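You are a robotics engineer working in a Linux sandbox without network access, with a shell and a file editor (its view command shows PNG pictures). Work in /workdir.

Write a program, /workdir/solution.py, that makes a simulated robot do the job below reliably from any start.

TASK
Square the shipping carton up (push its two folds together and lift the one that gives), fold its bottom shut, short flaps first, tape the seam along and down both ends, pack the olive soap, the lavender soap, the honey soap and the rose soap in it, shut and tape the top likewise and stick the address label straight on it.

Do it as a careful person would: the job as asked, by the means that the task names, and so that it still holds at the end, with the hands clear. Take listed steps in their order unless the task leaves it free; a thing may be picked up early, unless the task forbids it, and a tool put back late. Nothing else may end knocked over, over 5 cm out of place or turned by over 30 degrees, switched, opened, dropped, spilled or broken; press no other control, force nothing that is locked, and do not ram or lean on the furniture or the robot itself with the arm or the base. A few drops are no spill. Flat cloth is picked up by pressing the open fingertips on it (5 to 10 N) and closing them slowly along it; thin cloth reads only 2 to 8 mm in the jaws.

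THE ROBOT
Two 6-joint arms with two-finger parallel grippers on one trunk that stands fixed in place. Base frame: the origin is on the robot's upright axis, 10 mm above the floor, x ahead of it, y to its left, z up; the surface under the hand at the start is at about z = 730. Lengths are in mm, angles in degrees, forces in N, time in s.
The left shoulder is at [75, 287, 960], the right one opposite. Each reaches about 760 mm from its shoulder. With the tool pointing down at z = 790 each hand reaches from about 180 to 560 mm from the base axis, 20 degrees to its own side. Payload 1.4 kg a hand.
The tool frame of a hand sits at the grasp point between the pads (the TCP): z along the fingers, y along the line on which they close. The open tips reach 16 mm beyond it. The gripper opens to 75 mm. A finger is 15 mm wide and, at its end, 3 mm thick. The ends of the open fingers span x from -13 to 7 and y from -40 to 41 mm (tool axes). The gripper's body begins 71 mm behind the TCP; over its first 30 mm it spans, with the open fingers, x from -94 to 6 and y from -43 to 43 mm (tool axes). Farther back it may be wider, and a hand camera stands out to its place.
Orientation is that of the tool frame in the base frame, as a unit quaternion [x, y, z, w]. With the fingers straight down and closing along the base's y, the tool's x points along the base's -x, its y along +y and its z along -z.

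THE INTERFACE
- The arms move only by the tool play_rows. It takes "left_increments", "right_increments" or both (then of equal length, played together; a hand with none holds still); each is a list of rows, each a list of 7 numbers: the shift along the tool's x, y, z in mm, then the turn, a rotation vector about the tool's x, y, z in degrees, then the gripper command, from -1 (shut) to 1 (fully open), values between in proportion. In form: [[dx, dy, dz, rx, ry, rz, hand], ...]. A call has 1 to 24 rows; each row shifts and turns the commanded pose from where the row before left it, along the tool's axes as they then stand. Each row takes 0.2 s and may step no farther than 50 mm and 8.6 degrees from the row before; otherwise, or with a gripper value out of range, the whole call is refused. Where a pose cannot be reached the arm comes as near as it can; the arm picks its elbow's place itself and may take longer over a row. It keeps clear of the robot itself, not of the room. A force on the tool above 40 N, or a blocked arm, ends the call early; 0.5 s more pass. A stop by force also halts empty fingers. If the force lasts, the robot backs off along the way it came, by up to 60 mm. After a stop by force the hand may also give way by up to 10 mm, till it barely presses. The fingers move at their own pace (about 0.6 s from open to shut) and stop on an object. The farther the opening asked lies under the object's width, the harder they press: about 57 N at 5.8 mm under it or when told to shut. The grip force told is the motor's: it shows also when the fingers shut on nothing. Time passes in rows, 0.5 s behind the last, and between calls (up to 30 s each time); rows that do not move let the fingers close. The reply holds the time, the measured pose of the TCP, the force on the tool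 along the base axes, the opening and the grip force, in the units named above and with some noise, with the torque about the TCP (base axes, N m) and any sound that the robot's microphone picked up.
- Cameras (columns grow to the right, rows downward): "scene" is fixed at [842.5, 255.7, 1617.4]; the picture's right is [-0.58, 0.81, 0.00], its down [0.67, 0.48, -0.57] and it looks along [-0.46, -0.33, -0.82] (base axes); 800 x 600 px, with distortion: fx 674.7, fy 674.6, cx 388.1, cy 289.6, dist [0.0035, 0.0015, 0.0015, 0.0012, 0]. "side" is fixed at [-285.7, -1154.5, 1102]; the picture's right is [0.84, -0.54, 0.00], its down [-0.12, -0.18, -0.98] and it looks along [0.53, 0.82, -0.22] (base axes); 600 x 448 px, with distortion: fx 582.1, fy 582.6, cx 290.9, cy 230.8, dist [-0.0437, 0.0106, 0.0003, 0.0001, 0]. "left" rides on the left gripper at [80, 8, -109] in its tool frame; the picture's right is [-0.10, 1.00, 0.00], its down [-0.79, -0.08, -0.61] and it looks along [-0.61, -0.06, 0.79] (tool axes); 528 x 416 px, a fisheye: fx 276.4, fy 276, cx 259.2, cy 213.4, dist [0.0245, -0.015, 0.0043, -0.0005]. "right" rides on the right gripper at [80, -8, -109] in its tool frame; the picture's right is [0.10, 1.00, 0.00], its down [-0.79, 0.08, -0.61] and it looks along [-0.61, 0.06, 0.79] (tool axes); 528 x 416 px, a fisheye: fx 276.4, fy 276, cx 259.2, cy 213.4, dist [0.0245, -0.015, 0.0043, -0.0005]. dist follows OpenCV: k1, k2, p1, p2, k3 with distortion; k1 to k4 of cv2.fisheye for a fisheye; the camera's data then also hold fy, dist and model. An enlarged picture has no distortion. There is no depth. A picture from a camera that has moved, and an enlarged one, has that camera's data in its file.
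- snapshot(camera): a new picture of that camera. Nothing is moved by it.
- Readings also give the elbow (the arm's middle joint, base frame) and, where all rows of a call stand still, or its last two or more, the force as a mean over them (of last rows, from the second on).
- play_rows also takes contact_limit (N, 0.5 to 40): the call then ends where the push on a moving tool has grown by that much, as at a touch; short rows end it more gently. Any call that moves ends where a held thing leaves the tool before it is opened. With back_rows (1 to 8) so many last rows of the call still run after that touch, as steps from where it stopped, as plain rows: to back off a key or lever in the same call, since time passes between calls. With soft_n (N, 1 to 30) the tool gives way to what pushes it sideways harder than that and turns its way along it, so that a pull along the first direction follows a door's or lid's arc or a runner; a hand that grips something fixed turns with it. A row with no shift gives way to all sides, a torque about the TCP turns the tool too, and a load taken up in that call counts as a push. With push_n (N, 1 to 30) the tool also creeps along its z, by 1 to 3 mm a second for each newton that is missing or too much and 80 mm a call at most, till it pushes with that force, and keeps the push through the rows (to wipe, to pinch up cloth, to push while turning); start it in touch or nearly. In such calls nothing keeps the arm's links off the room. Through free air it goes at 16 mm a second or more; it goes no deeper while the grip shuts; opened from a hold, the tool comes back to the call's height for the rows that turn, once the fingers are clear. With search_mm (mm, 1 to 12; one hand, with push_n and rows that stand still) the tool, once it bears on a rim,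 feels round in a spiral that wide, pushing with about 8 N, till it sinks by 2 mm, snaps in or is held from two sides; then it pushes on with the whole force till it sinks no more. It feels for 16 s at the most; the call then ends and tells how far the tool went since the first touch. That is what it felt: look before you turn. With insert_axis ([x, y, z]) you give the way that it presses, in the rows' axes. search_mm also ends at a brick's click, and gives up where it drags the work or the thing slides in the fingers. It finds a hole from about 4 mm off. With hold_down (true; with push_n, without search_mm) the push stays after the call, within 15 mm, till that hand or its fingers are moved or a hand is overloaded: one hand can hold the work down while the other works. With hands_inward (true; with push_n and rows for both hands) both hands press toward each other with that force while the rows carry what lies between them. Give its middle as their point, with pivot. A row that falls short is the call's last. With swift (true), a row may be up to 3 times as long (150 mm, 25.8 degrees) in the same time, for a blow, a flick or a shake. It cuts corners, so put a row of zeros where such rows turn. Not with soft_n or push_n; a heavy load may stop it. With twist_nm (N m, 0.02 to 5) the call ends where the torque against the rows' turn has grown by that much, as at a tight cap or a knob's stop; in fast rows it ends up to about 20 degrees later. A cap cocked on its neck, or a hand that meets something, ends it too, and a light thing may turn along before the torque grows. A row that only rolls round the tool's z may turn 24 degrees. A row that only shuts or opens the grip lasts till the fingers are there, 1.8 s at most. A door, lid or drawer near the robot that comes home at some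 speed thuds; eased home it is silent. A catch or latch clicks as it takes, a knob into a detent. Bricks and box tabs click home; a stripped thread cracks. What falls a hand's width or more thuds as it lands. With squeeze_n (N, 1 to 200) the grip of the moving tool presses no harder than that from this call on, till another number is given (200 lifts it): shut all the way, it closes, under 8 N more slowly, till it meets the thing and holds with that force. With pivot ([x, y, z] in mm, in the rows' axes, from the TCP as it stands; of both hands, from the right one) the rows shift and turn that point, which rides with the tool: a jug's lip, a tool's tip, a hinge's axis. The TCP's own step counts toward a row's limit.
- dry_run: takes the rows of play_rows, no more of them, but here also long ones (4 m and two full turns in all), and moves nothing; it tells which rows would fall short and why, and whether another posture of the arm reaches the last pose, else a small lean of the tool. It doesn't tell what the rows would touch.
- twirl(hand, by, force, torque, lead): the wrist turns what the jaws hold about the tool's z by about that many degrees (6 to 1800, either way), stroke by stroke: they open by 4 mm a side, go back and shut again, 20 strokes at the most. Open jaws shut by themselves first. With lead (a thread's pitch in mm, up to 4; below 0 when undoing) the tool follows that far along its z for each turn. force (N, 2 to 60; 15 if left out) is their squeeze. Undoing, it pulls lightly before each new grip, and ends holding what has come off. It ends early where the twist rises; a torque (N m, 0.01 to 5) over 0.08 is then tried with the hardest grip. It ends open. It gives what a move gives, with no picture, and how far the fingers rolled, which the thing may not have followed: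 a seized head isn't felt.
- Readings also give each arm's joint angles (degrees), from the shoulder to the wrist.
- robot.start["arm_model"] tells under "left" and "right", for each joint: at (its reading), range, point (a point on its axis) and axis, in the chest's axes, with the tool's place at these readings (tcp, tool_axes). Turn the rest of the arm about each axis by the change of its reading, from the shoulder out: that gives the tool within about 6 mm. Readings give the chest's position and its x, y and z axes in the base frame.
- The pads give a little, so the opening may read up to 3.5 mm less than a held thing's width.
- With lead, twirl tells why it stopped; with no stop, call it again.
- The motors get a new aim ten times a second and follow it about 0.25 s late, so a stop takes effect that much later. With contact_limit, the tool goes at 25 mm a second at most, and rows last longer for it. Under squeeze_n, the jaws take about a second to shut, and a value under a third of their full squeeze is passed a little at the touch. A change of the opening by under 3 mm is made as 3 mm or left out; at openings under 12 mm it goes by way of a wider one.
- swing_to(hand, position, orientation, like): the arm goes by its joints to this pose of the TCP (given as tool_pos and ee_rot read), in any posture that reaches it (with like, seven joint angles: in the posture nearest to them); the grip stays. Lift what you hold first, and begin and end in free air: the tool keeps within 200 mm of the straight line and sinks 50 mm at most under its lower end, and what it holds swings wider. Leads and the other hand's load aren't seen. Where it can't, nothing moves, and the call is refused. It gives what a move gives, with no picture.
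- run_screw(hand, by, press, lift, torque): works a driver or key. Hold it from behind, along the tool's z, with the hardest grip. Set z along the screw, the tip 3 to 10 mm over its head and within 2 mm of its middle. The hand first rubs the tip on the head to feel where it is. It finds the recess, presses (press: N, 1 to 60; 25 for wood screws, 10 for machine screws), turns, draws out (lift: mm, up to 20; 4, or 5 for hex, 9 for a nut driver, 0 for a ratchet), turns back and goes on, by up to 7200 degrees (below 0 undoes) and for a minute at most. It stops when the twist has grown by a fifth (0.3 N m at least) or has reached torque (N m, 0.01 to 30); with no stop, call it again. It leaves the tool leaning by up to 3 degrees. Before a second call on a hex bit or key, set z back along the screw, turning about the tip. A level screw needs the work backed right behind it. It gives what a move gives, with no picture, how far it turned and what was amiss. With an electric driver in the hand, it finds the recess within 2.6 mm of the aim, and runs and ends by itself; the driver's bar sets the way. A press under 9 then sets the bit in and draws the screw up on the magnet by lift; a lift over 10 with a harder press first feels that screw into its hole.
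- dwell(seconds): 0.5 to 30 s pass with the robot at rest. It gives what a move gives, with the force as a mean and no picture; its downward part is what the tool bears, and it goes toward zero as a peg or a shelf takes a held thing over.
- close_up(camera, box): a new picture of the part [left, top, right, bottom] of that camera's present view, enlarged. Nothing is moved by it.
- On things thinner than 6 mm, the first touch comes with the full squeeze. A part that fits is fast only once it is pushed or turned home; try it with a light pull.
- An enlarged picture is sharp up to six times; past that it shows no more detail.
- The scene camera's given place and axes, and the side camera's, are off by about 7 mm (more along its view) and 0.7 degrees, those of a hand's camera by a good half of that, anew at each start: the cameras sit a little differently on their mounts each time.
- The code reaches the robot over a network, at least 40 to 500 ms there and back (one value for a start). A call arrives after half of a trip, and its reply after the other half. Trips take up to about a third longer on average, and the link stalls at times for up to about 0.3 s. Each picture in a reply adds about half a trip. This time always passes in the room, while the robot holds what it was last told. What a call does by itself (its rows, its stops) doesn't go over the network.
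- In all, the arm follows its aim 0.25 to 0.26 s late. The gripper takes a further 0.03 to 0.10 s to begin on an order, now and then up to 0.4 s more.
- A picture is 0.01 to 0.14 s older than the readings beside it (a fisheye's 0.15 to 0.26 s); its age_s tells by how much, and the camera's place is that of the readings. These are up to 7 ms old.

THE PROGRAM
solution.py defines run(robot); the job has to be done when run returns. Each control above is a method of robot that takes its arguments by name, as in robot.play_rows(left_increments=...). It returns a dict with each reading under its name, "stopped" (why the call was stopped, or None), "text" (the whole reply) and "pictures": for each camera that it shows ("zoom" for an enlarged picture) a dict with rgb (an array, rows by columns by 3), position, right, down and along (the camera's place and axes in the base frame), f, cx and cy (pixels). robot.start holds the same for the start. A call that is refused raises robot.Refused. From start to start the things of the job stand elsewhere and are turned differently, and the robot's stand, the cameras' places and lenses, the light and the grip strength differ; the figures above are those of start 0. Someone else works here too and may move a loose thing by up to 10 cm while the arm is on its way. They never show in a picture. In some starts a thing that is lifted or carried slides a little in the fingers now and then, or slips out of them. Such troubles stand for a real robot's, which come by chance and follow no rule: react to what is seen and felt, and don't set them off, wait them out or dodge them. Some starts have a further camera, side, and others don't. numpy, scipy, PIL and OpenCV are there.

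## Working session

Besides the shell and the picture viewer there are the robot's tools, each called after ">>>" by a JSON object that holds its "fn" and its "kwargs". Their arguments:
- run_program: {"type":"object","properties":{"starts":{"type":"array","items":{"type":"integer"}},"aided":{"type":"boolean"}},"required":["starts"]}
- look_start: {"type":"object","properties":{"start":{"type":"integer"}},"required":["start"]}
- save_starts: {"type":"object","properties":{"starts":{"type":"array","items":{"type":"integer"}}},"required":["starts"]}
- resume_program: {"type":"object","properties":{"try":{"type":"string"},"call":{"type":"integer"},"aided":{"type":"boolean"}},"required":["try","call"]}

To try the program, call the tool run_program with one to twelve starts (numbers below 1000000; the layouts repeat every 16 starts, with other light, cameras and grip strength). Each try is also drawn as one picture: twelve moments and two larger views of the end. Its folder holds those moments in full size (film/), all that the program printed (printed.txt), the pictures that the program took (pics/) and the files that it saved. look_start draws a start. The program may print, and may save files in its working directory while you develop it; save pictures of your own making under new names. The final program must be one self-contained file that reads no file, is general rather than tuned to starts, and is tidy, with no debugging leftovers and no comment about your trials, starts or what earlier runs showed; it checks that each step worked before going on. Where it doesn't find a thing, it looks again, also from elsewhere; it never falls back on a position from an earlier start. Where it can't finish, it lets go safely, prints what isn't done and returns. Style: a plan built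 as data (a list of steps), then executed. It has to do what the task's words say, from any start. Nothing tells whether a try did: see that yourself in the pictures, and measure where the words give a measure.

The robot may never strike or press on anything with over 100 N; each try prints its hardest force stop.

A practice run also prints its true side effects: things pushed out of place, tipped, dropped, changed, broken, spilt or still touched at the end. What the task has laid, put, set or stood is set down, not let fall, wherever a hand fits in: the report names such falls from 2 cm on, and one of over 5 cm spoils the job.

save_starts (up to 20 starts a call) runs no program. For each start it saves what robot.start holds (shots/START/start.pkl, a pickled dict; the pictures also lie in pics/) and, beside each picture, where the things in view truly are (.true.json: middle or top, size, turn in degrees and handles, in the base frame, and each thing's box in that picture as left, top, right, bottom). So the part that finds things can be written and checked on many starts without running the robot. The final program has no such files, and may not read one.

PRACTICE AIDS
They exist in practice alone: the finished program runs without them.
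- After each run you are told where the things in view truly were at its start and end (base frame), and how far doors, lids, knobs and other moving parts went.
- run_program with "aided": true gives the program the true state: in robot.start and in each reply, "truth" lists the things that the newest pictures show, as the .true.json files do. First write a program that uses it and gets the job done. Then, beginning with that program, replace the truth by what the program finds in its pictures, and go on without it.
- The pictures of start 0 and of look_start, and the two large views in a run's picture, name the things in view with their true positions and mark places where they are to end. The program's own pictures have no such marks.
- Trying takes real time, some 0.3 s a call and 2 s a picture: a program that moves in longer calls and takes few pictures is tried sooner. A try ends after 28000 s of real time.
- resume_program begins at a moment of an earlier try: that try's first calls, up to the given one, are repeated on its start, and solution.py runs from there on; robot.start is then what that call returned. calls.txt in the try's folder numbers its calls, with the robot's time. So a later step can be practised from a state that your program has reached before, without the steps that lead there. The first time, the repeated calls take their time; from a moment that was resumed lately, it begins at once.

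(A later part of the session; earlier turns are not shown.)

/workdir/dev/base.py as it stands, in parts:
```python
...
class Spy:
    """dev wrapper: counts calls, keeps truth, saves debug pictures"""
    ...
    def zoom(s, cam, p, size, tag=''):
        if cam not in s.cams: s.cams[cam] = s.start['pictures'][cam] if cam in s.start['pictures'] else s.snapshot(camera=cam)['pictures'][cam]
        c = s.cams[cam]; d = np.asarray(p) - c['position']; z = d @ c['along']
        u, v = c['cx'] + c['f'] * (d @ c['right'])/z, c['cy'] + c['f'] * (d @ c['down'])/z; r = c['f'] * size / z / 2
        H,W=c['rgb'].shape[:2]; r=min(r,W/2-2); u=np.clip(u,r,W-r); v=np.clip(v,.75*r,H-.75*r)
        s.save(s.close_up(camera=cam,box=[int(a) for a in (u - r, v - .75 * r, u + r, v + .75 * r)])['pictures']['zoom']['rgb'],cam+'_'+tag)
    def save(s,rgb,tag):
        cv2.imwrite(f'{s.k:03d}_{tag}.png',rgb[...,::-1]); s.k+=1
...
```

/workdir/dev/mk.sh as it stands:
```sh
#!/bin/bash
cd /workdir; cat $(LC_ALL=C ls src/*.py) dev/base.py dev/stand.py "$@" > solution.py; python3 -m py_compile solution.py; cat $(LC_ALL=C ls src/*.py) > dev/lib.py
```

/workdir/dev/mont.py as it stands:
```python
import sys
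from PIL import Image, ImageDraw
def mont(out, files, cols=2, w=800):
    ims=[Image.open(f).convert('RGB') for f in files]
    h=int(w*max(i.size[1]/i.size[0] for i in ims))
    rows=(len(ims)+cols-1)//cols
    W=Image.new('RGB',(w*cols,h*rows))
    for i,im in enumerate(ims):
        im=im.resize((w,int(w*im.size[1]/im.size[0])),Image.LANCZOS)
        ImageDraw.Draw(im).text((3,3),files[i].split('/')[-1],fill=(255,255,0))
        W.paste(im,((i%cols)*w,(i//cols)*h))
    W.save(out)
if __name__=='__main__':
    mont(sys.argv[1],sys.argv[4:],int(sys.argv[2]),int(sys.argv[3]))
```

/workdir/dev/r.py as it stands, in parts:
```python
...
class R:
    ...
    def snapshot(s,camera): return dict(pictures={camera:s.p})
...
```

```bash
cd /workdir; python3 dev/mont.py dev/m.png 4 500 $(for d in runs/111_*; do ls $d/film/11_*; done); ls runs/111_start260/film; ls runs/111_start260/pics/*.png | xargs -n1 basename | sort -n | tr '\n' ' '
```

```text
00_0s.png
01_22s.png
02_55s.png
03_78s.png
04_136s.png
05_194s.png
06_245s.png
07_343s.png
08_424s.png
09_525s.png
10_726s.png
11_774s.png
000_left.png 000_right.png 000_scene.png 000_side.png 001_left.png 002_right.png 006_left.png 007_right.png 011_left.png 012_right.png 016_left.png 017_right.png 021_left.png 022_right.png 026_left.png 027_right.png 031_left.png 032_right.png 036_left.png 037_right.png 041_left.png 042_right.png 046_left.png 047_right.png 051_left.png 052_right.png 056_left.png 057_right.png 061_left.png 062_right.png 066_left.png 067_right.png 071_left.png 072_right.png 076_left.png 081_left.png 094_right.png 099_left.png 116_right.png 120_right.png 136_right.png 151_right.png 174_right.png 206_left.png 209_left.png 216_right.png 247_left.png 253_left.png 256_right.png 286_left.png 293_right.png 322_left.png 328_right.png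 358_left.png 364_left.png 367_right.png 397_left.png 403_right.png 432_left.png 
```

View /workdir/dev/m.png

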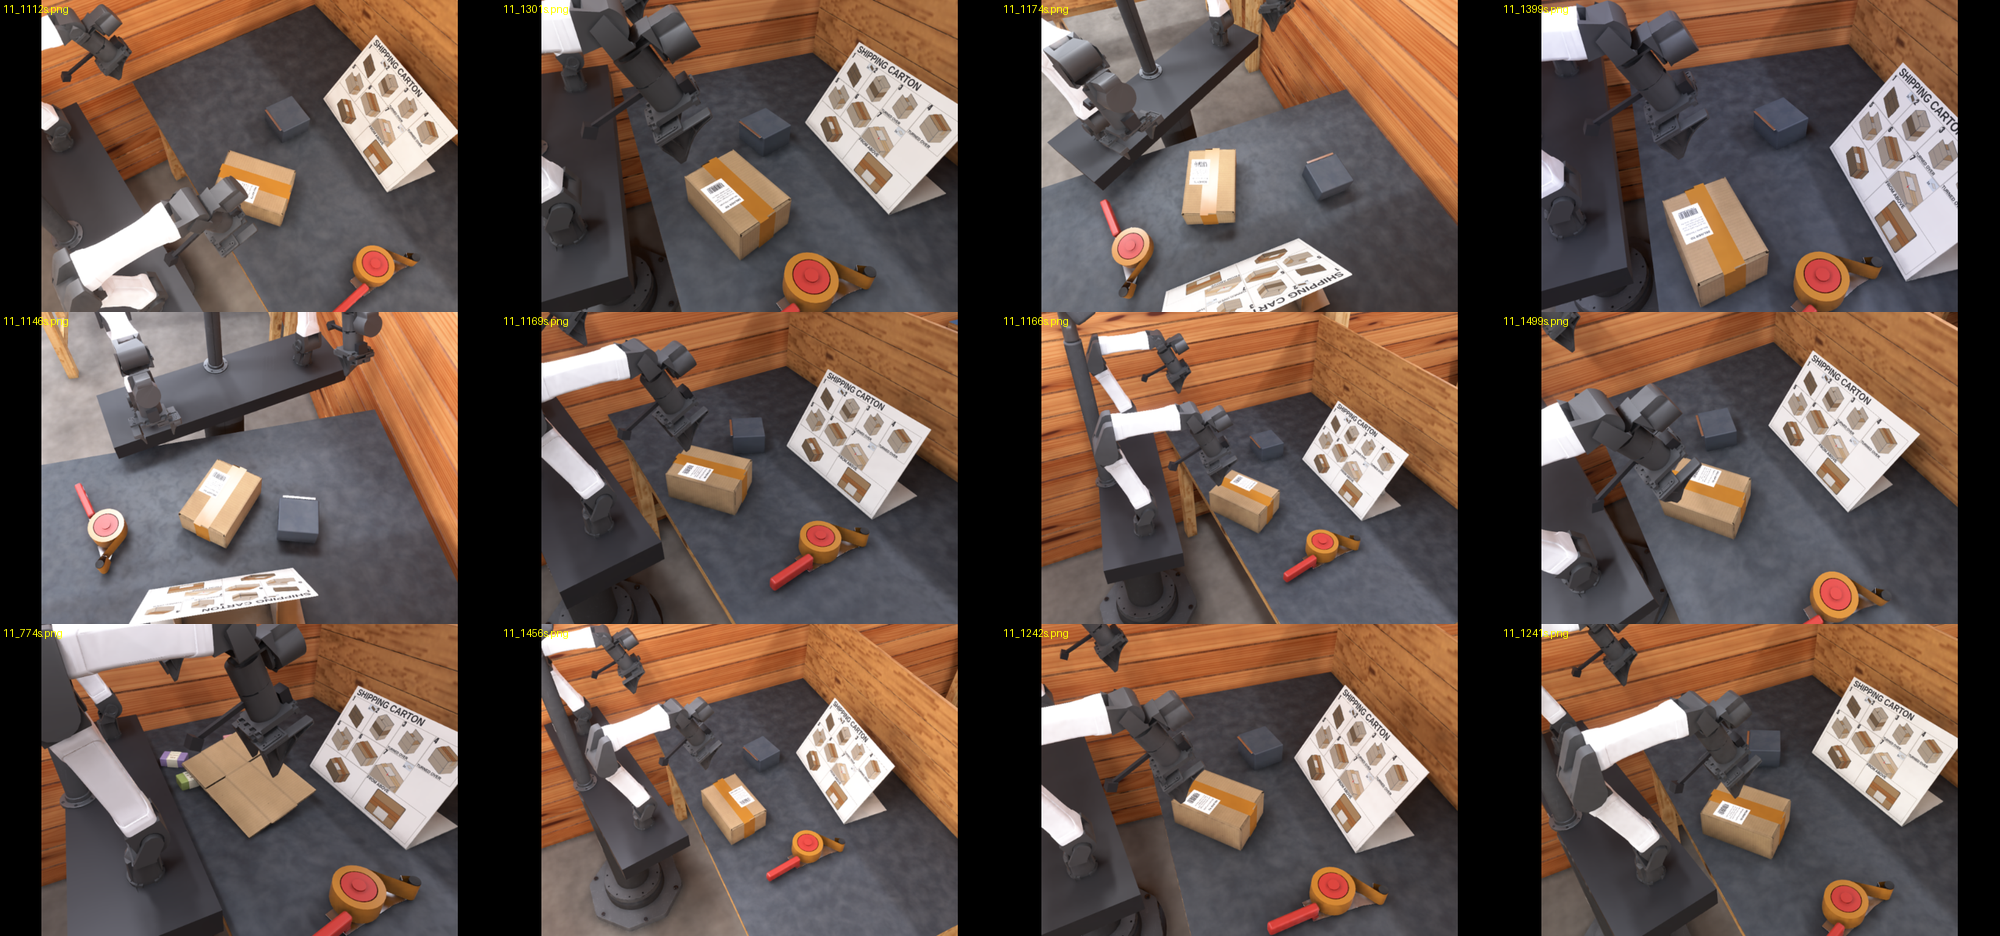

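View /workdir/runs/111_start260/film.png

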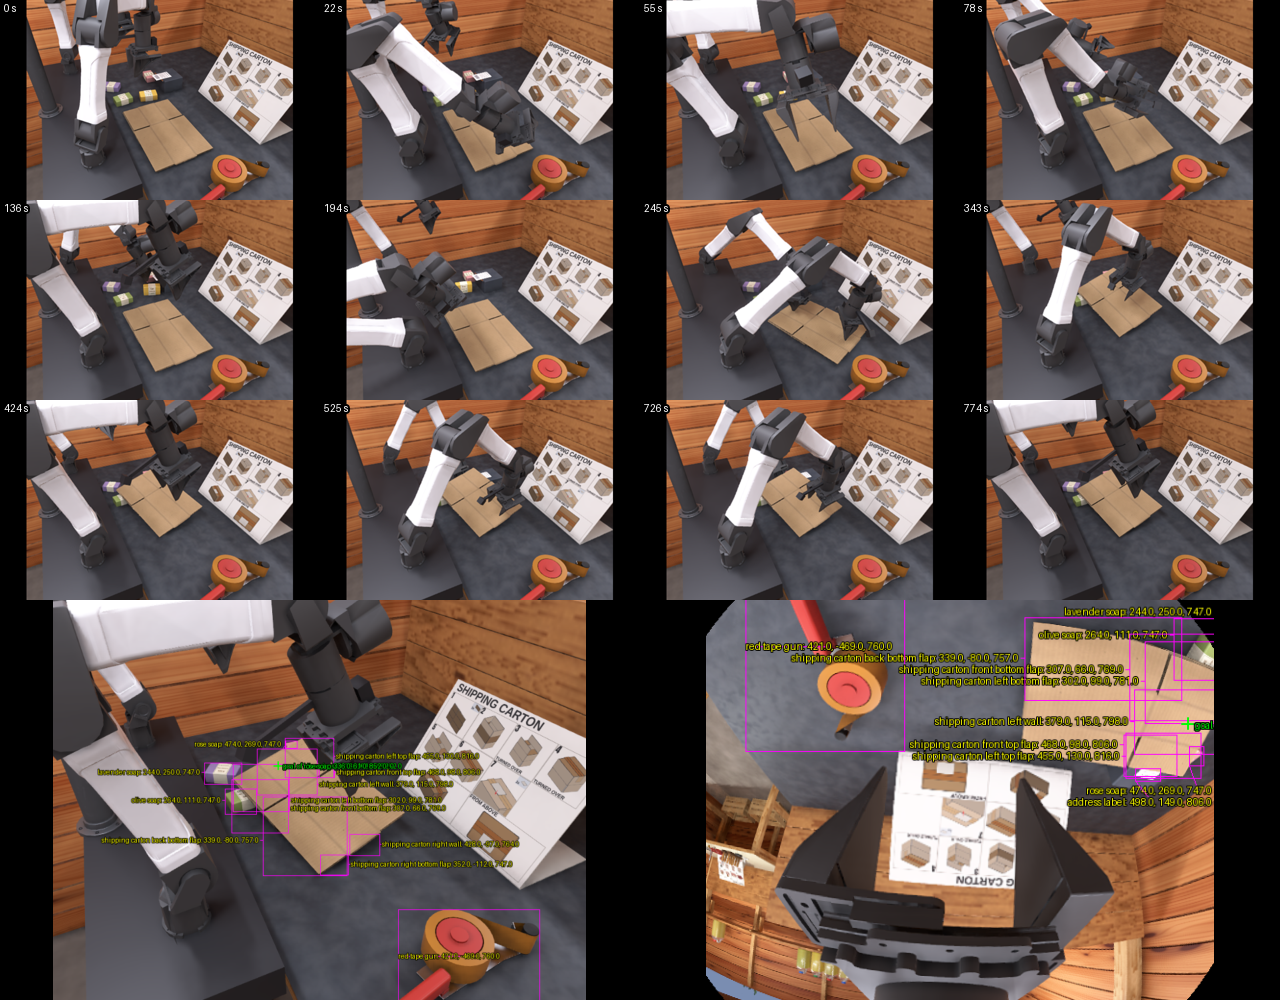

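```bash
cd /workdir; R=runs/111_start260; python3 dev/mont.py dev/m.png 4 500 $R/pics/081_left.png $R/pics/099_left.png $R/pics/174_right.png $R/film/06* $R/pics/206_left.png $R/pics/216_right.png $R/film/07* $R/pics/247_left.png; sed -n 1,72p src/eb_square.py | grep -v "^$"; sed -n 120,178p src/eb_square.py
```

```text
# ---------------------------------------------------------------- squaring the carton up
FLAT_BODY = lattice((-111, -121, 0), (261, 121, 10))
TUBE_BODY = lattice((-114, -121, 0), (114, 121, 158))
BOX_BODY = lattice((-114, -79, 0), (114, 79, 170))
SQUARING_ROOM = np.array([(x, y, z) for z in (5, 40, 75, 110) for y in np.linspace(-121, 121, 9)
                          for x in np.linspace(-111 - 1.2 * z, 261, 2 + 16 * (abs(y) > 120))])  # round what the walls sweep
STANDING_ROOM = np.array([(x, y, z) for z in (5, 40, 75, 110, 150) for x in np.linspace(-114, 114, 9)
                          for y in np.linspace(-121, 121 + 0.36 * z, 2 + 8 * (abs(x) > 113))])
ON_TOP = fingertips(Z, 25)
LIFT = ((2, 2), (10, 2), (10, 10), (16, 12), (8, 20), (4, 35), (2, 50), (2, 70), (2, 90))  # push, wall's angle
BEND = (97, 105, 115, 125, 133)
TUBE_HALF, BOX_HALF = 121, 85  # half the lying carton's depth, with its bottom open and shut
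def leaning(out, tilt, across, stops, pitches):
    """Ways along some x and z of a fingertip that closes across a fold, the hand leaning away from the carton."""
    return np.array([[touching(vec(x, 0, z), rotv(X * pitch) @ axes(-out * sn(tilt) - Z * cs(tilt), way * out), (0, way * across, 16))
                      for x, z in stops] for pitch in pitches for way in (1, -1)])
def leaning_dislike(ways):
    return 20 * np.abs(ways[:, 0, 1, 2])
def lift_ways(shear):
    """The outer one of the open fingers comes down beside the fold and leads it round."""
    x, z = 120 + 150 * cs(shear), 150 * sn(shear) - 5
    return leaning(X, 20, 39, [(x, z + 60), (x, z + 14), (x, z), (x - 3, z + 9 - 6 * sn(shear))]
                   + [(102 + 150 * cs(a), 4 + 150 * sn(a)) for a in (*(max(a, shear) for _, a in LIFT), *BEND)], (0, -8, 8))
HOLD_WAYS = leaning(-X, 28, 3, ((-135, 60), (-124, 14), (-124, 0), (-118, 1)), (0, -8, 8, 16))
LIFT_WAYS = lift_ways(2)
def tipped(angle, back, half=TUBE_HALF):
    """The lying carton on its way up onto its far end, drawn back so that it comes to stand short of where it lay."""
    return shift(0, -(half + 79 + back) * step(angle, 20, 60), 0) @ turn(X, -angle, (0, half, 0))
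def stand_ways(half):
    """Ways to hook the upper long flap, pinch it and bring it up; where each leaves the carton; how much it is disliked."""
    stops = [(0, 65, 0, 36), (0, 65, 12, -12), (10, 65, 20, -12), (13, 65, 13, -12), (17, 65, 5, -12), (20, 65, 0, -12)]
    stops += [(a, 90 - a, 0, -12) for a in range(30, 91, 10)] + [(90, 0, 0, 36)]  # carton's angle, hand's tilt, the edge in its axes
    for pitch, way, place, back in product(range(-45, 46, 9), (1, -1), (0, -25, 25), (0, 35, 70)):
        path = np.array([touching(apply(tipped(a, back, half), (place, -half, 156)),
                                  axes(Y * sn(tilt) - Z * cs(tilt), way * Y) @ rotv(Y * pitch), (-8, -way * across, deep))
                         for a, tilt, across, deep in stops])
        standing = block(shift(0, -back, 0), (-114, -79, 0), (114, 79, 2 * half))
        if (distance(apply(path[-2], PALM[:, :3]), [standing]) - PALM[:, 3]).min() > 18:
            yield path, shift(0, -back, 0), abs(pitch) / 7 + abs(place) / 8 + back / 35
STAND_WAYS = {half: [np.array(part) for part in zip(*stand_ways(half))] for half in (TUBE_HALF, BOX_HALF)}
def stand_way(job, lying, half, without=()):
    ways, ends, dislike = STAND_WAYS[half]
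    overhang = -job.scene.inland(carried(lying @ ends, BOX_BODY)).min(1)
    side, k = job.either_hand(lying @ ways[:, (0, 1, 5, 9, 12, 13)], "the upper flap", 45,
                              dislike + 30 * step(overhang, -10, 40), without)
    return side, lying @ ways[k], lying @ ends[k]
def rehearse_standing(job, lying, without, least=3):
    check(space(job.rig, lying, STANDING_ROOM) > least, "there is no room to stand the carton up")
    return stand_way(job, lying, TUBE_HALF, without)[2]

def square_up(job):
    """Push the two folds together, lift the one that gives, and take it well past upright, so that it springs back square."""
    if job.shear > 76:
        return
    if job.attempt:
        drag_flat(job)
    rig, lying, flat = job.rig, job.lying, job.shear < 15
    room, along = Room(rig.table, rig.solids("carton")), lying[:3, 0]
    hold = room.choose("left", lying @ HOLD_WAYS, "the fold", dislike=leaning_dislike(HOLD_WAYS))
    lift = room.choose("right", lying @ lift_ways(2 if flat else job.shear), "the fold", 75, dislike=leaning_dislike(LIFT_WAYS))
    finger = vec(0, 39 * np.sign(lift[0][:3, 1] @ along), 16)
    job.approach({"left": hold, "right": lift}, {"left": 0, "right": 75})
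    rig.move({"left": hold[1], "right": lift[1]}, speed=80)
    hold = shift(0, 0, rig.feel_table("left", hold[2])) @ hold
    rig.move({"left": hold[3]}, speed=20)
    if flat:
        lift = shift(0, 0, rig.feel_table("right", lift[2]) + job.fold_level) @ lift
    rig.move({"right": lift[3]}, speed=20)
    for T, (force, angle) in zip(lift[4:], LIFT):
        force = force if flat or angle > job.shear else 2
        rig.move({"left": hold[3], "right": T}, speed=50,
                 push={"left": (0.7 * force * along - 6 * Z, TIP), "right": (-force * along, TIP)})
        log_lift(job, lift, angle)
        slipped = flat and angle < 12 and (apply(T, finger) - apply(rig["right"].pose, finger)) @ along > 28
        job.fold_level -= 2.5 * slipped
        check(not slipped, "the finger has slipped over the fold")
    bend = lift[-len(BEND):]
    weight = {"right": (-5 * Z, finger)}  # keeps the carton from sliding
    rig.move({"right": bend[0]}, speed=30, push=weight)
    show(rig, 'pressed', 'right')
    rig.move({"left": hold[1::-1]})
    job.note_tube(lying, 97)
    job.free("left", bend)
    rig.move({"right": bend}, speed=50, push=weight)
    rig.rest(2.0)
    DEV(job, 'bent', 'right')
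    rig.move({"right": [*shift(0, 0, 3) @ bend[::-1], shift(0, 0, 70) @ bend[0]]}, speed=70)
    job.note_tube(lying, 85)
    job.free("right")
    job.see_carton(["left"])
    job.fold_level += 1.5
    check(job.shear > 76, "the carton does not stay square" if job.shear > 15 else "the fold has not given")


def lift_flap(job, lying, half, rim):
    """Stand the lying carton up by its upper flap."""
    rig = job.rig
    side, path, box = stand_way(job, lying, half)
    job.approach({side: path}, 45)
    rig.move({side: path[1:3]}, speed=60)
    for T, opening in zip(path[3:], (30, 15, 0)):
        rig[side].opening = opening
        rig.move({side: T}, speed=60, squeeze_n=200)
    DEV(job, 'pinched', [side])
    check(1 < rig[side].width < 20, "the flap is not in the fingers")
    job.rim, job.tottering = rim, job.box is None
    job.note_box(box)
    rig.move({side: path[6:-1]}, speed=100)
```

View /workdir/dev/m.png

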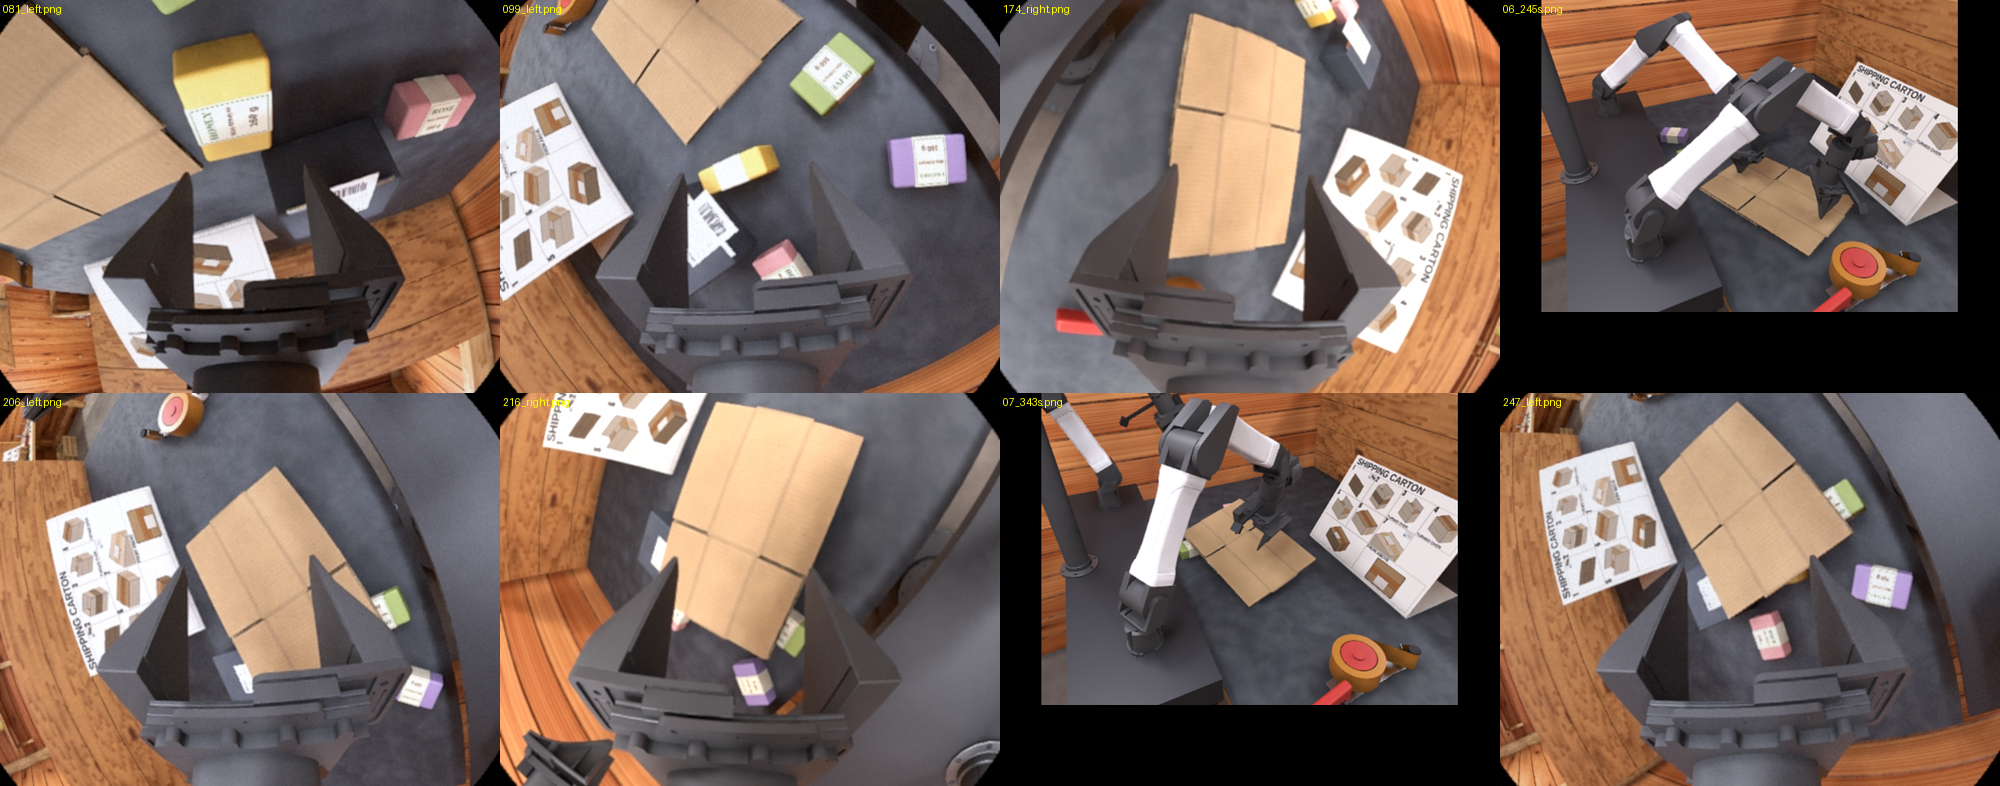

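```bash
cd /workdir; awk '$2>215 && $2<300' runs/111_start260/calls.txt | tr '\n' ';' | cut -c1-1500; echo; grep -h "slipped over\|not stay square\|has not given" runs/09*/printed.txt runs/10*/printed.txt runs/111*/printed.txt | sort | uniq -c; grep -l "slipped over" runs/09*/printed.txt runs/10*/printed.txt; grep -h "  lift" runs/106_start2[01]*/log.txt | cut -c1-100 | head -20
```

```text
102 218.6 s play_rows;103 219.8 s play_rows;104 221.2 s play_rows;105 225.2 s play_rows;106 226.9 s play_rows;107 228.3 s dwell;108 228.8 s snapshot;109 231.4 s play_rows;110 232.7 s play_rows;111 236.5 s play_rows;112 238.5 s play_rows;113 239.8 s play_rows;114 240.9 s play_rows;115 243.5 s play_rows;116 244.6 s play_rows;117 245.9 s play_rows;118 249.5 s play_rows;119 251.2 s play_rows;120 252.6 s dwell;121 253.0 s snapshot;122 254.7 s play_rows;123 258.2 s play_rows;124 262.2 s play_rows;125 263.7 s play_rows;126 265.7 s play_rows;127 267.1 s play_rows;128 269.0 s play_rows;129 270.7 s play_rows;130 272.3 s play_rows;131 273.8 s play_rows;132 275.7 s play_rows;133 277.0 s play_rows;134 279.7 s play_rows;135 281.4 s play_rows;136 284.3 s play_rows;137 289.3 s play_rows;138 291.6 s play_rows;139 295.1 s play_rows;140 296.5 s dwell;141 296.9 s snapshot;142 298.7 s play_rows;

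     14 Could not square the carton up: the carton does not stay square
      2 Could not square the carton up: the finger has slipped over the fold
      1 Could not square the carton up: the fold has not given
      6 Could not stand the carton bottom up: the carton does not stay square
runs/104_start202/printed.txt
   lift 2 r 251,-2,8 F 5,2,0 l -118,1,-1 felt 0.5
   lift 2 r 247,-3,9 F 14,2,0 l -115,1,1 felt 0.5
   lift 10 r 245,-4,29 F 13,0,0 l -115,1,1 felt 0.5
   lift 12 r 239,-8,37 F 20,3,1 l -115,1,2 felt 0.5
   lift 20 r 237,-6,55 F 9,4,0 l -118,2,0 felt 0.5
   lift 35 r 223,-3,88 F 3,-1,-1 l -119,2,0 felt 0.5
   lift 2 r 252,1,8 F 4,4,-1 l -119,1,1 felt 1.3
   lift 2 r 247,-2,8 F 14,2,-1 l -116,0,3 felt 1.3
   lift 10 r 245,-3,28 F 10,0,-1 l -116,0,3 felt 1.3
   lift 12 r 240,-5,36 F 19,1,2 l -115,0,4 felt 1.3
   lift 20 r 240,-3,53 F 10,1,-1 l -117,0,3 felt 1.3
   lift 35 r 226,1,87 F 5,0,1 l -119,1,2 felt 1.3
   lift 2 r 251,-2,8 F 3,3,-2 l -116,1,-2 felt -0.2
   lift 2 r 246,-3,8 F 13,1,-1 l -114,1,-1 felt -0.2
   lift 10 r 245,-4,28 F 12,1,0 l -114,1,-1 felt -0.2
   lift 12 r 238,-8,37 F 19,3,1 l -114,2,0 felt -0.2
   lift 20 r 237,-5,55 F 9,-1,1 l -116,3,-1 felt -0.2
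   lift 35 r 223,-4,88 F 4,0,-1 l -117,2,-1 felt -0.2
   lift 2 r 252,-1,10 F 6,3,0 l -118,1,-1 felt 2.3
   lift 2 r 247,-4,11 F 11,-2,0 l -116,0,1 felt 2.3
```

```bash
cd /workdir; cat > dev/exp2.py <<'E'
def run(robot):
    spy=Spy(robot); print(robot.start['text'][:900])
    spy.zoom('scene',(380,-30,760),480,'a'); spy.zoom('side',(380,-30,760),480,'b')
    spy.save(spy.snapshot(camera='left')['pictures']['left']['rgb'],'l'); spy.save(spy.snapshot(camera='right')['pictures']['right']['rgb'],'r')
E
dev/mk.sh dev/exp2.py
```

```text
(no output)
```

>>> {"fn": "resume_program", "kwargs": {"try": "111_start260", "call": 132, "aided": true}}

```text
start 260: the program ran to its end; ended at 279 s after 6 calls; force stops 0; side effects: so carton is still touched; so carton right is still touched; so carton back is still touched; picture: runs/112_start260/film.png
truly, at the start (base frame, mm): shipping carton middle [359.0, -79.0, 733.0], turned -89.0 degrees; olive soap middle [266.0, 109.0, 747.0], turned 4.0 degrees; shipping carton inside top [320.0, -80.0, 809.0], turned -89.0 degrees; lavender soap middle [244.0, 250.0, 747.0], turned -32.0 degrees; honey soap middle [393.0, 88.0, 747.0], turned 168.0 degrees; rose soap middle [474.0, 269.0, 747.0], turned 86.0 degrees; address label middle [498.0, 149.0, 806.0], turned -89.0 degrees; shipping carton left bottom flap middle [279.0, -45.0, 739.0], turned to 0.0 degrees (shut 90.0, open 0.0); shipping carton front bottom flap middle [276.0, -80.0, 733.0], turned to 0.0 degrees (shut 90.0, open 0.0); shipping carton left wall middle [359.0, -44.0, 739.0], turned to 2.0 degrees (shut 90.0, open 0.0); shipping carton back bottom flap middle [279.0, -230.0, 742.0], turned to 0.0 degrees (shut 90.0, open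 0.0); shipping carton left top flap middle [439.0, -42.0, 739.0], turned to 0.0 degrees (shut 90.0, open 0.0); shipping carton back wall middle [362.0, -229.0, 742.0], turned to 178.0 degrees (shut 90.0, open 0.0); shipping carton front top flap middle [443.0, -77.0, 733.0], turned to 0.0 degrees (shut 90.0, open 0.0); shipping carton right bottom flap middle [283.0, -265.0, 735.0], turned to -0.0 degrees (shut 90.0, open 0.0); shipping carton right wall middle [363.0, -264.0, 735.0], turned to 2.0 degrees (shut 90.0, open 0.0)
truly, at the end (base frame, mm): shipping carton middle [387.0, -77.0, 733.0], turned -66.0 degrees; olive soap middle [266.0, 109.0, 747.0], turned 4.0 degrees; shipping carton inside top [351.0, -93.0, 809.0], turned -66.0 degrees; lavender soap middle [244.0, 250.0, 747.0], turned -32.0 degrees; honey soap middle [396.0, 158.0, 757.0], turned 166.0 degrees; rose soap middle [474.0, 269.0, 747.0], turned 86.0 degrees; address label middle [498.0, 149.0, 806.0], turned -89.0 degrees; shipping carton right wall middle [462.0, -246.0, 735.0], turned to 2.0 degrees (shut 90.0, open 0.0); shipping carton left wall middle [373.0, -45.0, 739.0], turned to 2.0 degrees (shut 90.0, open 0.0); shipping carton back wall middle [447.0, -214.0, 742.0], turned to 178.0 degrees (shut 90.0, open 0.0); shipping carton right bottom flap middle [389.0, -278.0, 735.0], turned to -0.0 degrees (shut 90.0, open 0.0); shipping carton right top flap middle [535.0, -214.0, 735.0], turned to -0.0 degrees (shut 90.0, open 0.0); shipping carton left bottom flap middle [300.0, -77.0, 739.0], turned to 0.0 degrees (shut 90.0, open 0.0); shipping carton left top flap middle [446.0, -12.0, 739.0], turned to 0.0 degrees (shut 90.0, open 0.0); shipping carton back bottom flap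 middle [371.0, -248.0, 742.0], turned to 0.0 degrees (shut 90.0, open 0.0); shipping carton back top flap middle [524.0, -180.0, 742.0], turned to 0.0 degrees (shut 90.0, open 0.0)
truly, parts that move: shipping carton left bottom flap turns from 90 (shut) to 0 (open) degrees: 0 at the start, 0 to 0 on the way, 0 at the end; shipping carton front bottom flap turns from 90 (shut) to 0 (open) degrees: 0 at the start, 0 to 0 on the way, 0 at the end; shipping carton left wall turns from 90 (shut) to 0 (open) degrees: 2 at the start, 2 to 2 on the way, 2 at the end; shipping carton back bottom flap turns from 90 (shut) to 0 (open) degrees: 0 at the start, 0 to 0 on the way, 0 at the end; shipping carton left top flap turns from 90 (shut) to 0 (open) degrees: 0 at the start, 0 to 0 on the way, 0 at the end; shipping carton back wall turns from 90 (shut) to 0 (open) degrees: 178 at the start, 178 to 178 on the way, 178 at the end; shipping carton front top flap turns from 90 (shut) to 0 (open) degrees: 0 at the start, 0 to 0 on the way, 0 at the end; shipping carton right bottom flap turns from 90 (shut) to 0 (open) degrees: -0 at the start, -0 to -0 on the way, -0 at the end
time_s: 275.2
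left_tool_pos: [337.5, 42.8, 734.4]
left_ee_rot: [0.945, 0.241, -0.01, 0.222]
left_wrist_force: [-8.9, 10.6, 11.4]
left_moment: [0.05, -0.14, -0.04]
left_gripper_width: 0.0
left_finger_force: 34.5
left_joint angles: [42.7, 32.4, 0.0, 133.9, -7.7, 75.4, -106.0]
left_elbow: [178.9, 189.9, 1183.0]
right_tool_pos: [478.6, -283.2, 766.6]
right_ee_rot: [-0.236, 0.955, 0.182, -0.011]
right_wrist_force: [8.1, -11.4, -1.1]
right_moment: [-0.22, -0.09, -0.03]
right_gripper_width: 74.9
right_finger_force: 1.4
right_joint angles: [-2.4, 60.7, 0.0, 64.2, 62.5, 70.3, -31.5]
right_elbow: [310.0, -310.2, 1089.1]
left joints allow a turn about the tool's z of: [10.0, -230.0]
right joints allow a turn about the tool's z of: [150.0, -90.0]
chest position: [-0.1, 0.0, 959.9]
chest axes: [[1.0, 0.0, 0.0002], [0.0, 1.0, 0.0001], [-0.0002, -0.0001, 1.0]]
```

```bash
cd /workdir; python3 dev/mont.py dev/m.png 2 800 runs/112_start260/00*.png
```

```text
(no output)
```

View /workdir/dev/m.png

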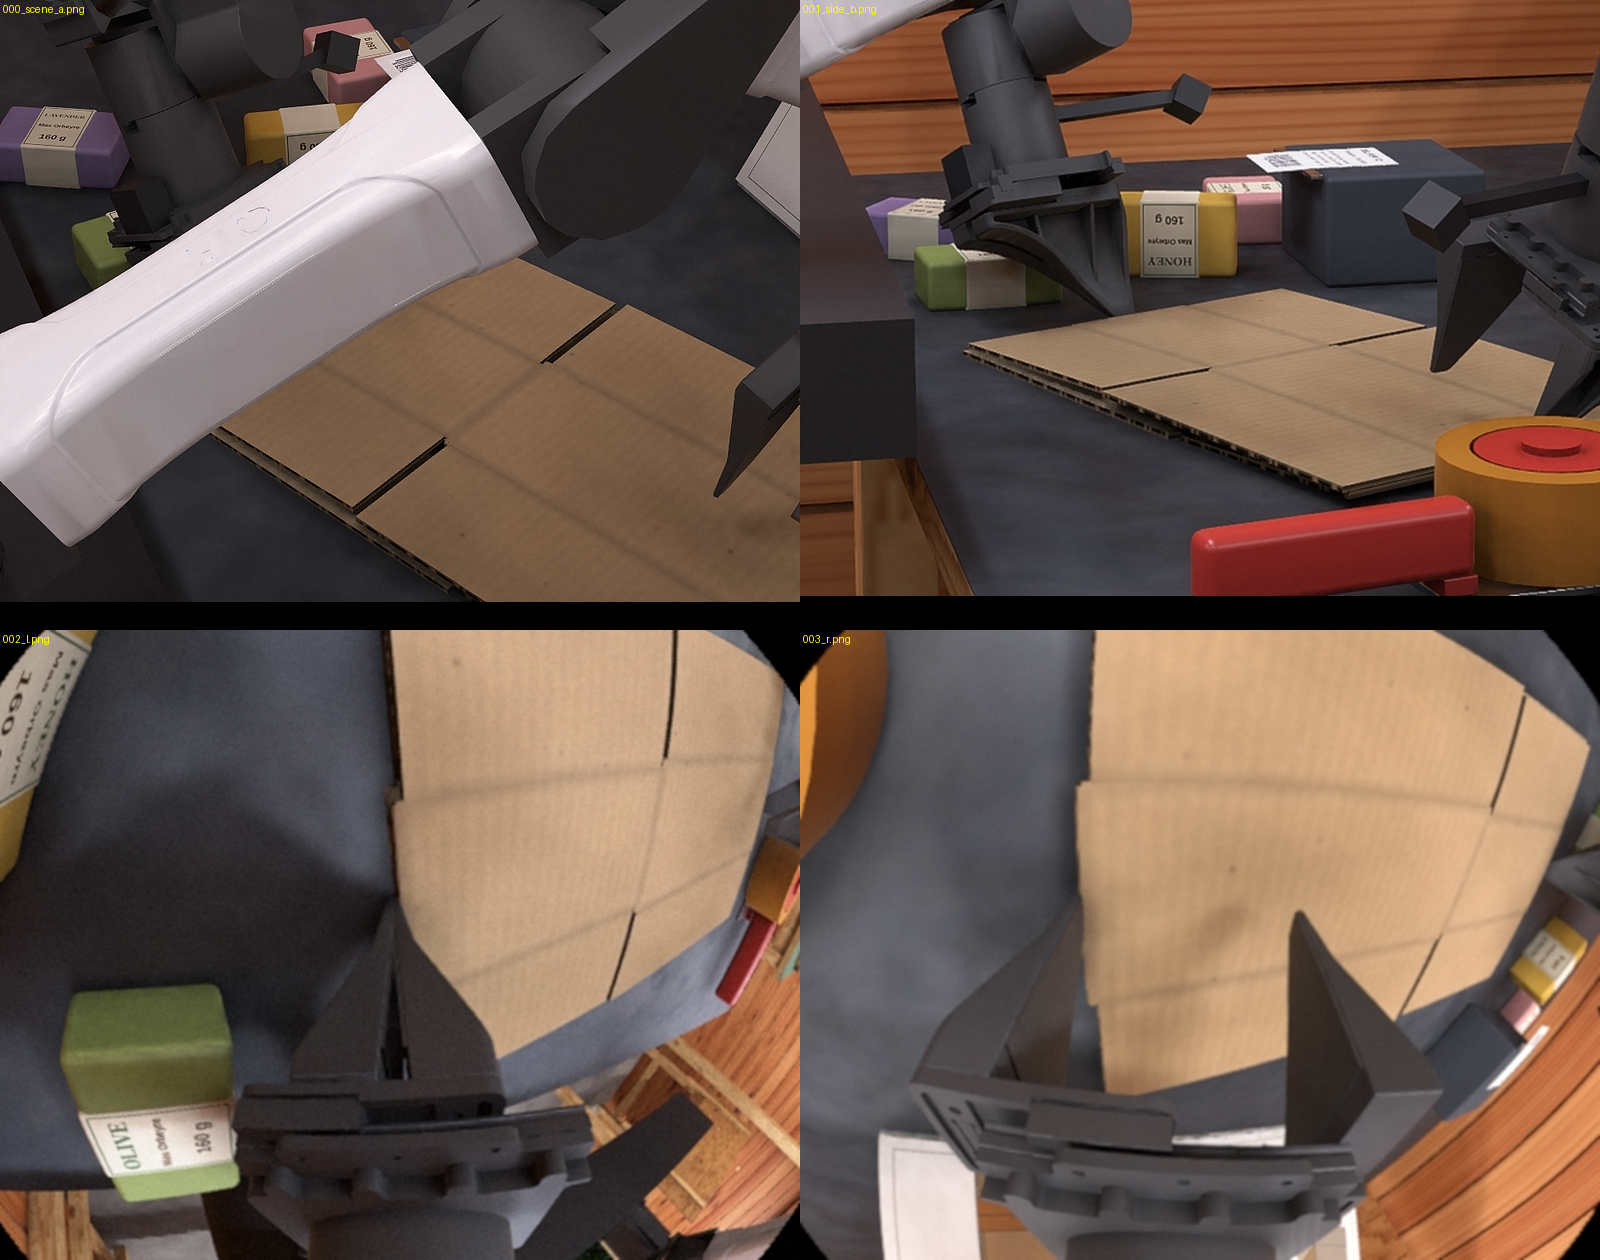

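```bash
cd /workdir; ls runs/112_start260/film; python3 - <<'E'
import cv2,glob,numpy as np
a=cv2.imread('runs/111_start260/film/06_245s.png'); b=cv2.imread(sorted(glob.glob('runs/112_start260/film/*'))[-1])
print(a.shape)
c=lambda i:cv2.resize(i[280:520,280:640],None,fx=2.5,fy=2.5)
cv2.imwrite('dev/m.png',np.hstack([c(a),c(b)]))
E
sed -n 60,191p src/i_soap.py
```

```text
00_0s.png
01_16s.png
02_32s.png
03_44s.png
04_62s.png
05_78s.png
06_129s.png
07_151s.png
08_183s.png
09_208s.png
10_249s.png
11_279s.png
(400, 640, 3)
    job.handled = name
    hand.take(name, inv(level_grasp), 1.6, (0, 0, 16), SOAP_BALLS)
    rig.move({side: shift(0, 0, 50) @ hand.goal}, speed=100)
    leave_soap(job, side, low, above)


def leave_soap(job, side, low, above):
    rig, hand = job.rig, job.rig[side]
    rig.travel(side, shift(0, 0, above) @ low)
    check(hand.width > 45, f"the {hand.holds} soap has slipped from the fingers")
    rig.move({side: shift(0, 0, 20) @ low}, speed=110)
    rig.move({side: low}, speed=40)
    DEV(job, 'leave', (), low[:3, 3], 400)
    hand.release()
    rig.grip({side: 62})
    rig.move({side: shift(0, 0, above) @ low}, speed=120)


def put_soap_back(job, side):
    rig, name = job.rig, job.rig[side].holds
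    grasps, marks = grasp_marks(Room(rig.table, rig.solids(name)), side, job.scene[name], inv(rig[side].held))
    leave_soap(job, side, shift(0, 0, 1.5) @ job.scene[name] @ grasps[marks.argmax()], 50)
    job.scene.note(name, job.scene[name])


def free_spots(job, name, zones=(), slack=0):
    """Places within the left hand's reach where a soap has room, outside some zones; the nearest come first."""
    rig = job.rig
    middles = grid(np.arange(200, 700, 20), np.arange(-450, 560, 20), rig.table).reshape(-1, 3)
    spots = np.array([pose(p, R) for R in (rotv(Z * yaw) for yaw in range(-90, 90, 20)) for p in middles])
    spots = spots[from_base("left", spots) < 620]
    outlines = carried(spots, SOAP_OUTLINE)
    spots = spots[(distance(outlines, rig.solids(name)).min(1) > max(25 - slack, 14))
                  & (distance(outlines, zones).min(1) > 12 - 1.3 * slack) & (job.scene.inland(outlines).min(1) > max(25 - slack, 14))]
    return spots[np.argsort(np.linalg.norm((spots - job.scene[name])[:, :2, 3], axis=1))[:900]]


def within_reach(job, side, name):
    room = Room(job.rig.table, job.rig.solids(name))
    return any(grasp_marks(room, side, job.scene[name], soap_grasp(pitch))[1].max() > -50 for pitch in PITCHES)


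def shift_way(job, name, spots, worth):
    """The hand, its pitch and grasps, and the best of some places that it can bring a soap to; None if there is none."""
    rig, most, best = job.rig, -np.inf, None
    room = Room(rig.table, rig.solids(name))
    for side, pitch in product(SIDES, PITCHES):
        grasps, first = grasp_marks(room, side, job.scene[name], soap_grasp(pitch))
        order = np.argsort(-worth)
        order = order[inverse(side, spots[order, None] @ grasps[::len(CANTS)])[1].max(1) > 8][:80]
        if first.max() < -50 or not len(order):
            continue
        marks = grasp_marks(room, side, spots[order], soap_grasp(pitch))[1]
        marks = np.where(marks < -50, -np.inf, marks + first.max() + worth[order, None] - abs(pitch) / 15)
        if marks.max() > most:
            k, way = np.unravel_index(marks.argmax(), marks.shape)
            most, best = marks.max(), (side, pitch, grasps[first.argmax()], grasps[way], spots[order[k]])
    return best


def shift_soap(job, name, side, pitch, take, put, spot):
    log('  shift', name, side[0], '->', I(spot[:2, 3]), pitch)
    carry_soap(job, side, name, take, soap_grasp(pitch), shift(0, 0, 1.5) @ spot @ put, 50)
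    job.scene.note(name, spot)
    job.handled = None


def left_marks(job, name, spots, grasp):
    return grasp_marks(Room(job.rig.table, job.rig.solids(name)), "left", spots, grasp)[1].max(1, initial=-99)


def fetch_soap(job, name, grasp):
    """Lay a soap where the left hand can take it with some grasp."""
    spots = free_spots(job, name)
    marks = left_marks(job, name, spots, grasp)
    way = shift_way(job, name, spots[marks > 8], (marks - np.linspace(0, 5, len(spots)))[marks > 8])
    if not way:
        if not job.rake(name, [(x, 0, 16) for x in (0, -20, 20)]):
            job.paw(name, KINDS[name].solids, (0, 0, 16), 6)
        raise Trouble(f"the {name} soap was out of reach")
    shift_soap(job, name, *way)


PACKINGS = np.array(list(product((19, 14, 24), range(-20, 21, 4), range(-12, 13, 4))))  # pitch, cant, off the middle
PACK_POSES = np.array([[shift(0, y, 1.5 + 22 * abs(sn(cant))) @ berth @ canted(soap_grasp(pitch, -13, 28), [cant])[0]
                        for pitch, cant, y in PACKINGS] for berth in BERTHS])


def berth_pose(rig, box, k, least=-8):
    """The grasp with which a soap is set down in the carton, and the tool's pose then."""
    low = box @ PACK_POSES[k]
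    sides = wall_solids(box, RIM_UPRIGHT) + carton_solids(box, RIM_UPRIGHT, (-4, -4, -4, -4))[1:]
    marks = Room(rig.table, rig.solids("carton", *SOAPS) + sides).ease("left", np.stack([shift(0, 0, 130) @ low, low], 1), 62)
    best = (marks - np.abs(PACKINGS - (19, 0, 0)) @ (0.1, 0.5, 0.33)).argmax()
    if least < 0: log('  berth', I(PACKINGS[best]), round(marks[best]))
    check(marks[best] > least, "no hand has a clear way to the carton's floor")
    return soap_grasp(PACKINGS[best, 0], -13, 28), low[best]


def colour_inside(job, name, view):
    """The area between the carton's walls that is more like one soap in colour than like the others or the card."""
    points = apply(job.box, grid(range(-100, 101, 4), range(-64, 65, 4), 60))
    seen = np.stack([view.sample(points, tint) * view.sample(points, view.clear) for tint in view.tints[:2]], -1)
    return 16 * (np.linalg.norm(seen[..., None, :] - TINTS_INSIDE, axis=-1).argmin(-1) == SOAPS.index(name)).sum()


def note_packed(job):
    """The soap that was last in the hand counts as packed if it shows in the carton, or else nowhere on the table."""
    name = job.handled
    if name and (colour_inside(job, name, job.see_carton(["left"])[-1]) > 1800 or not job.seek(name)):
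        job.scene.forget(name)
        job.packed.append(name)
    job.handled = None


def pack(job, count):
    """Pack the next soap: the first on the list, unless that one could not be taken."""
    rig, scene = job.rig, job.scene
    note_packed(job)
    if len(job.packed) >= count:
        return
    left = [name for name in SOAPS if name not in job.packed]
    name = left[max(0, job.attempt - 4) % len(left)]
    job.see(name)
    room = Room(rig.table, rig.solids(name))
    grasp, low = berth_pose(rig, job.box, len(job.packed))
    if grasp_marks(room, "left", scene[name], grasp)[1].max() < 3:
        fetch_soap(job, name, grasp)
    grasps, marks = grasp_marks(room, "left", scene[name], grasp)
    check(marks.max() > -50, f"no hand can take the {name} soap")
    carry_soap(job, "left", name, grasps[marks.argmax()], grasp, low, rig.table + 220 - low[2, 3])
    note_packed(job)
```

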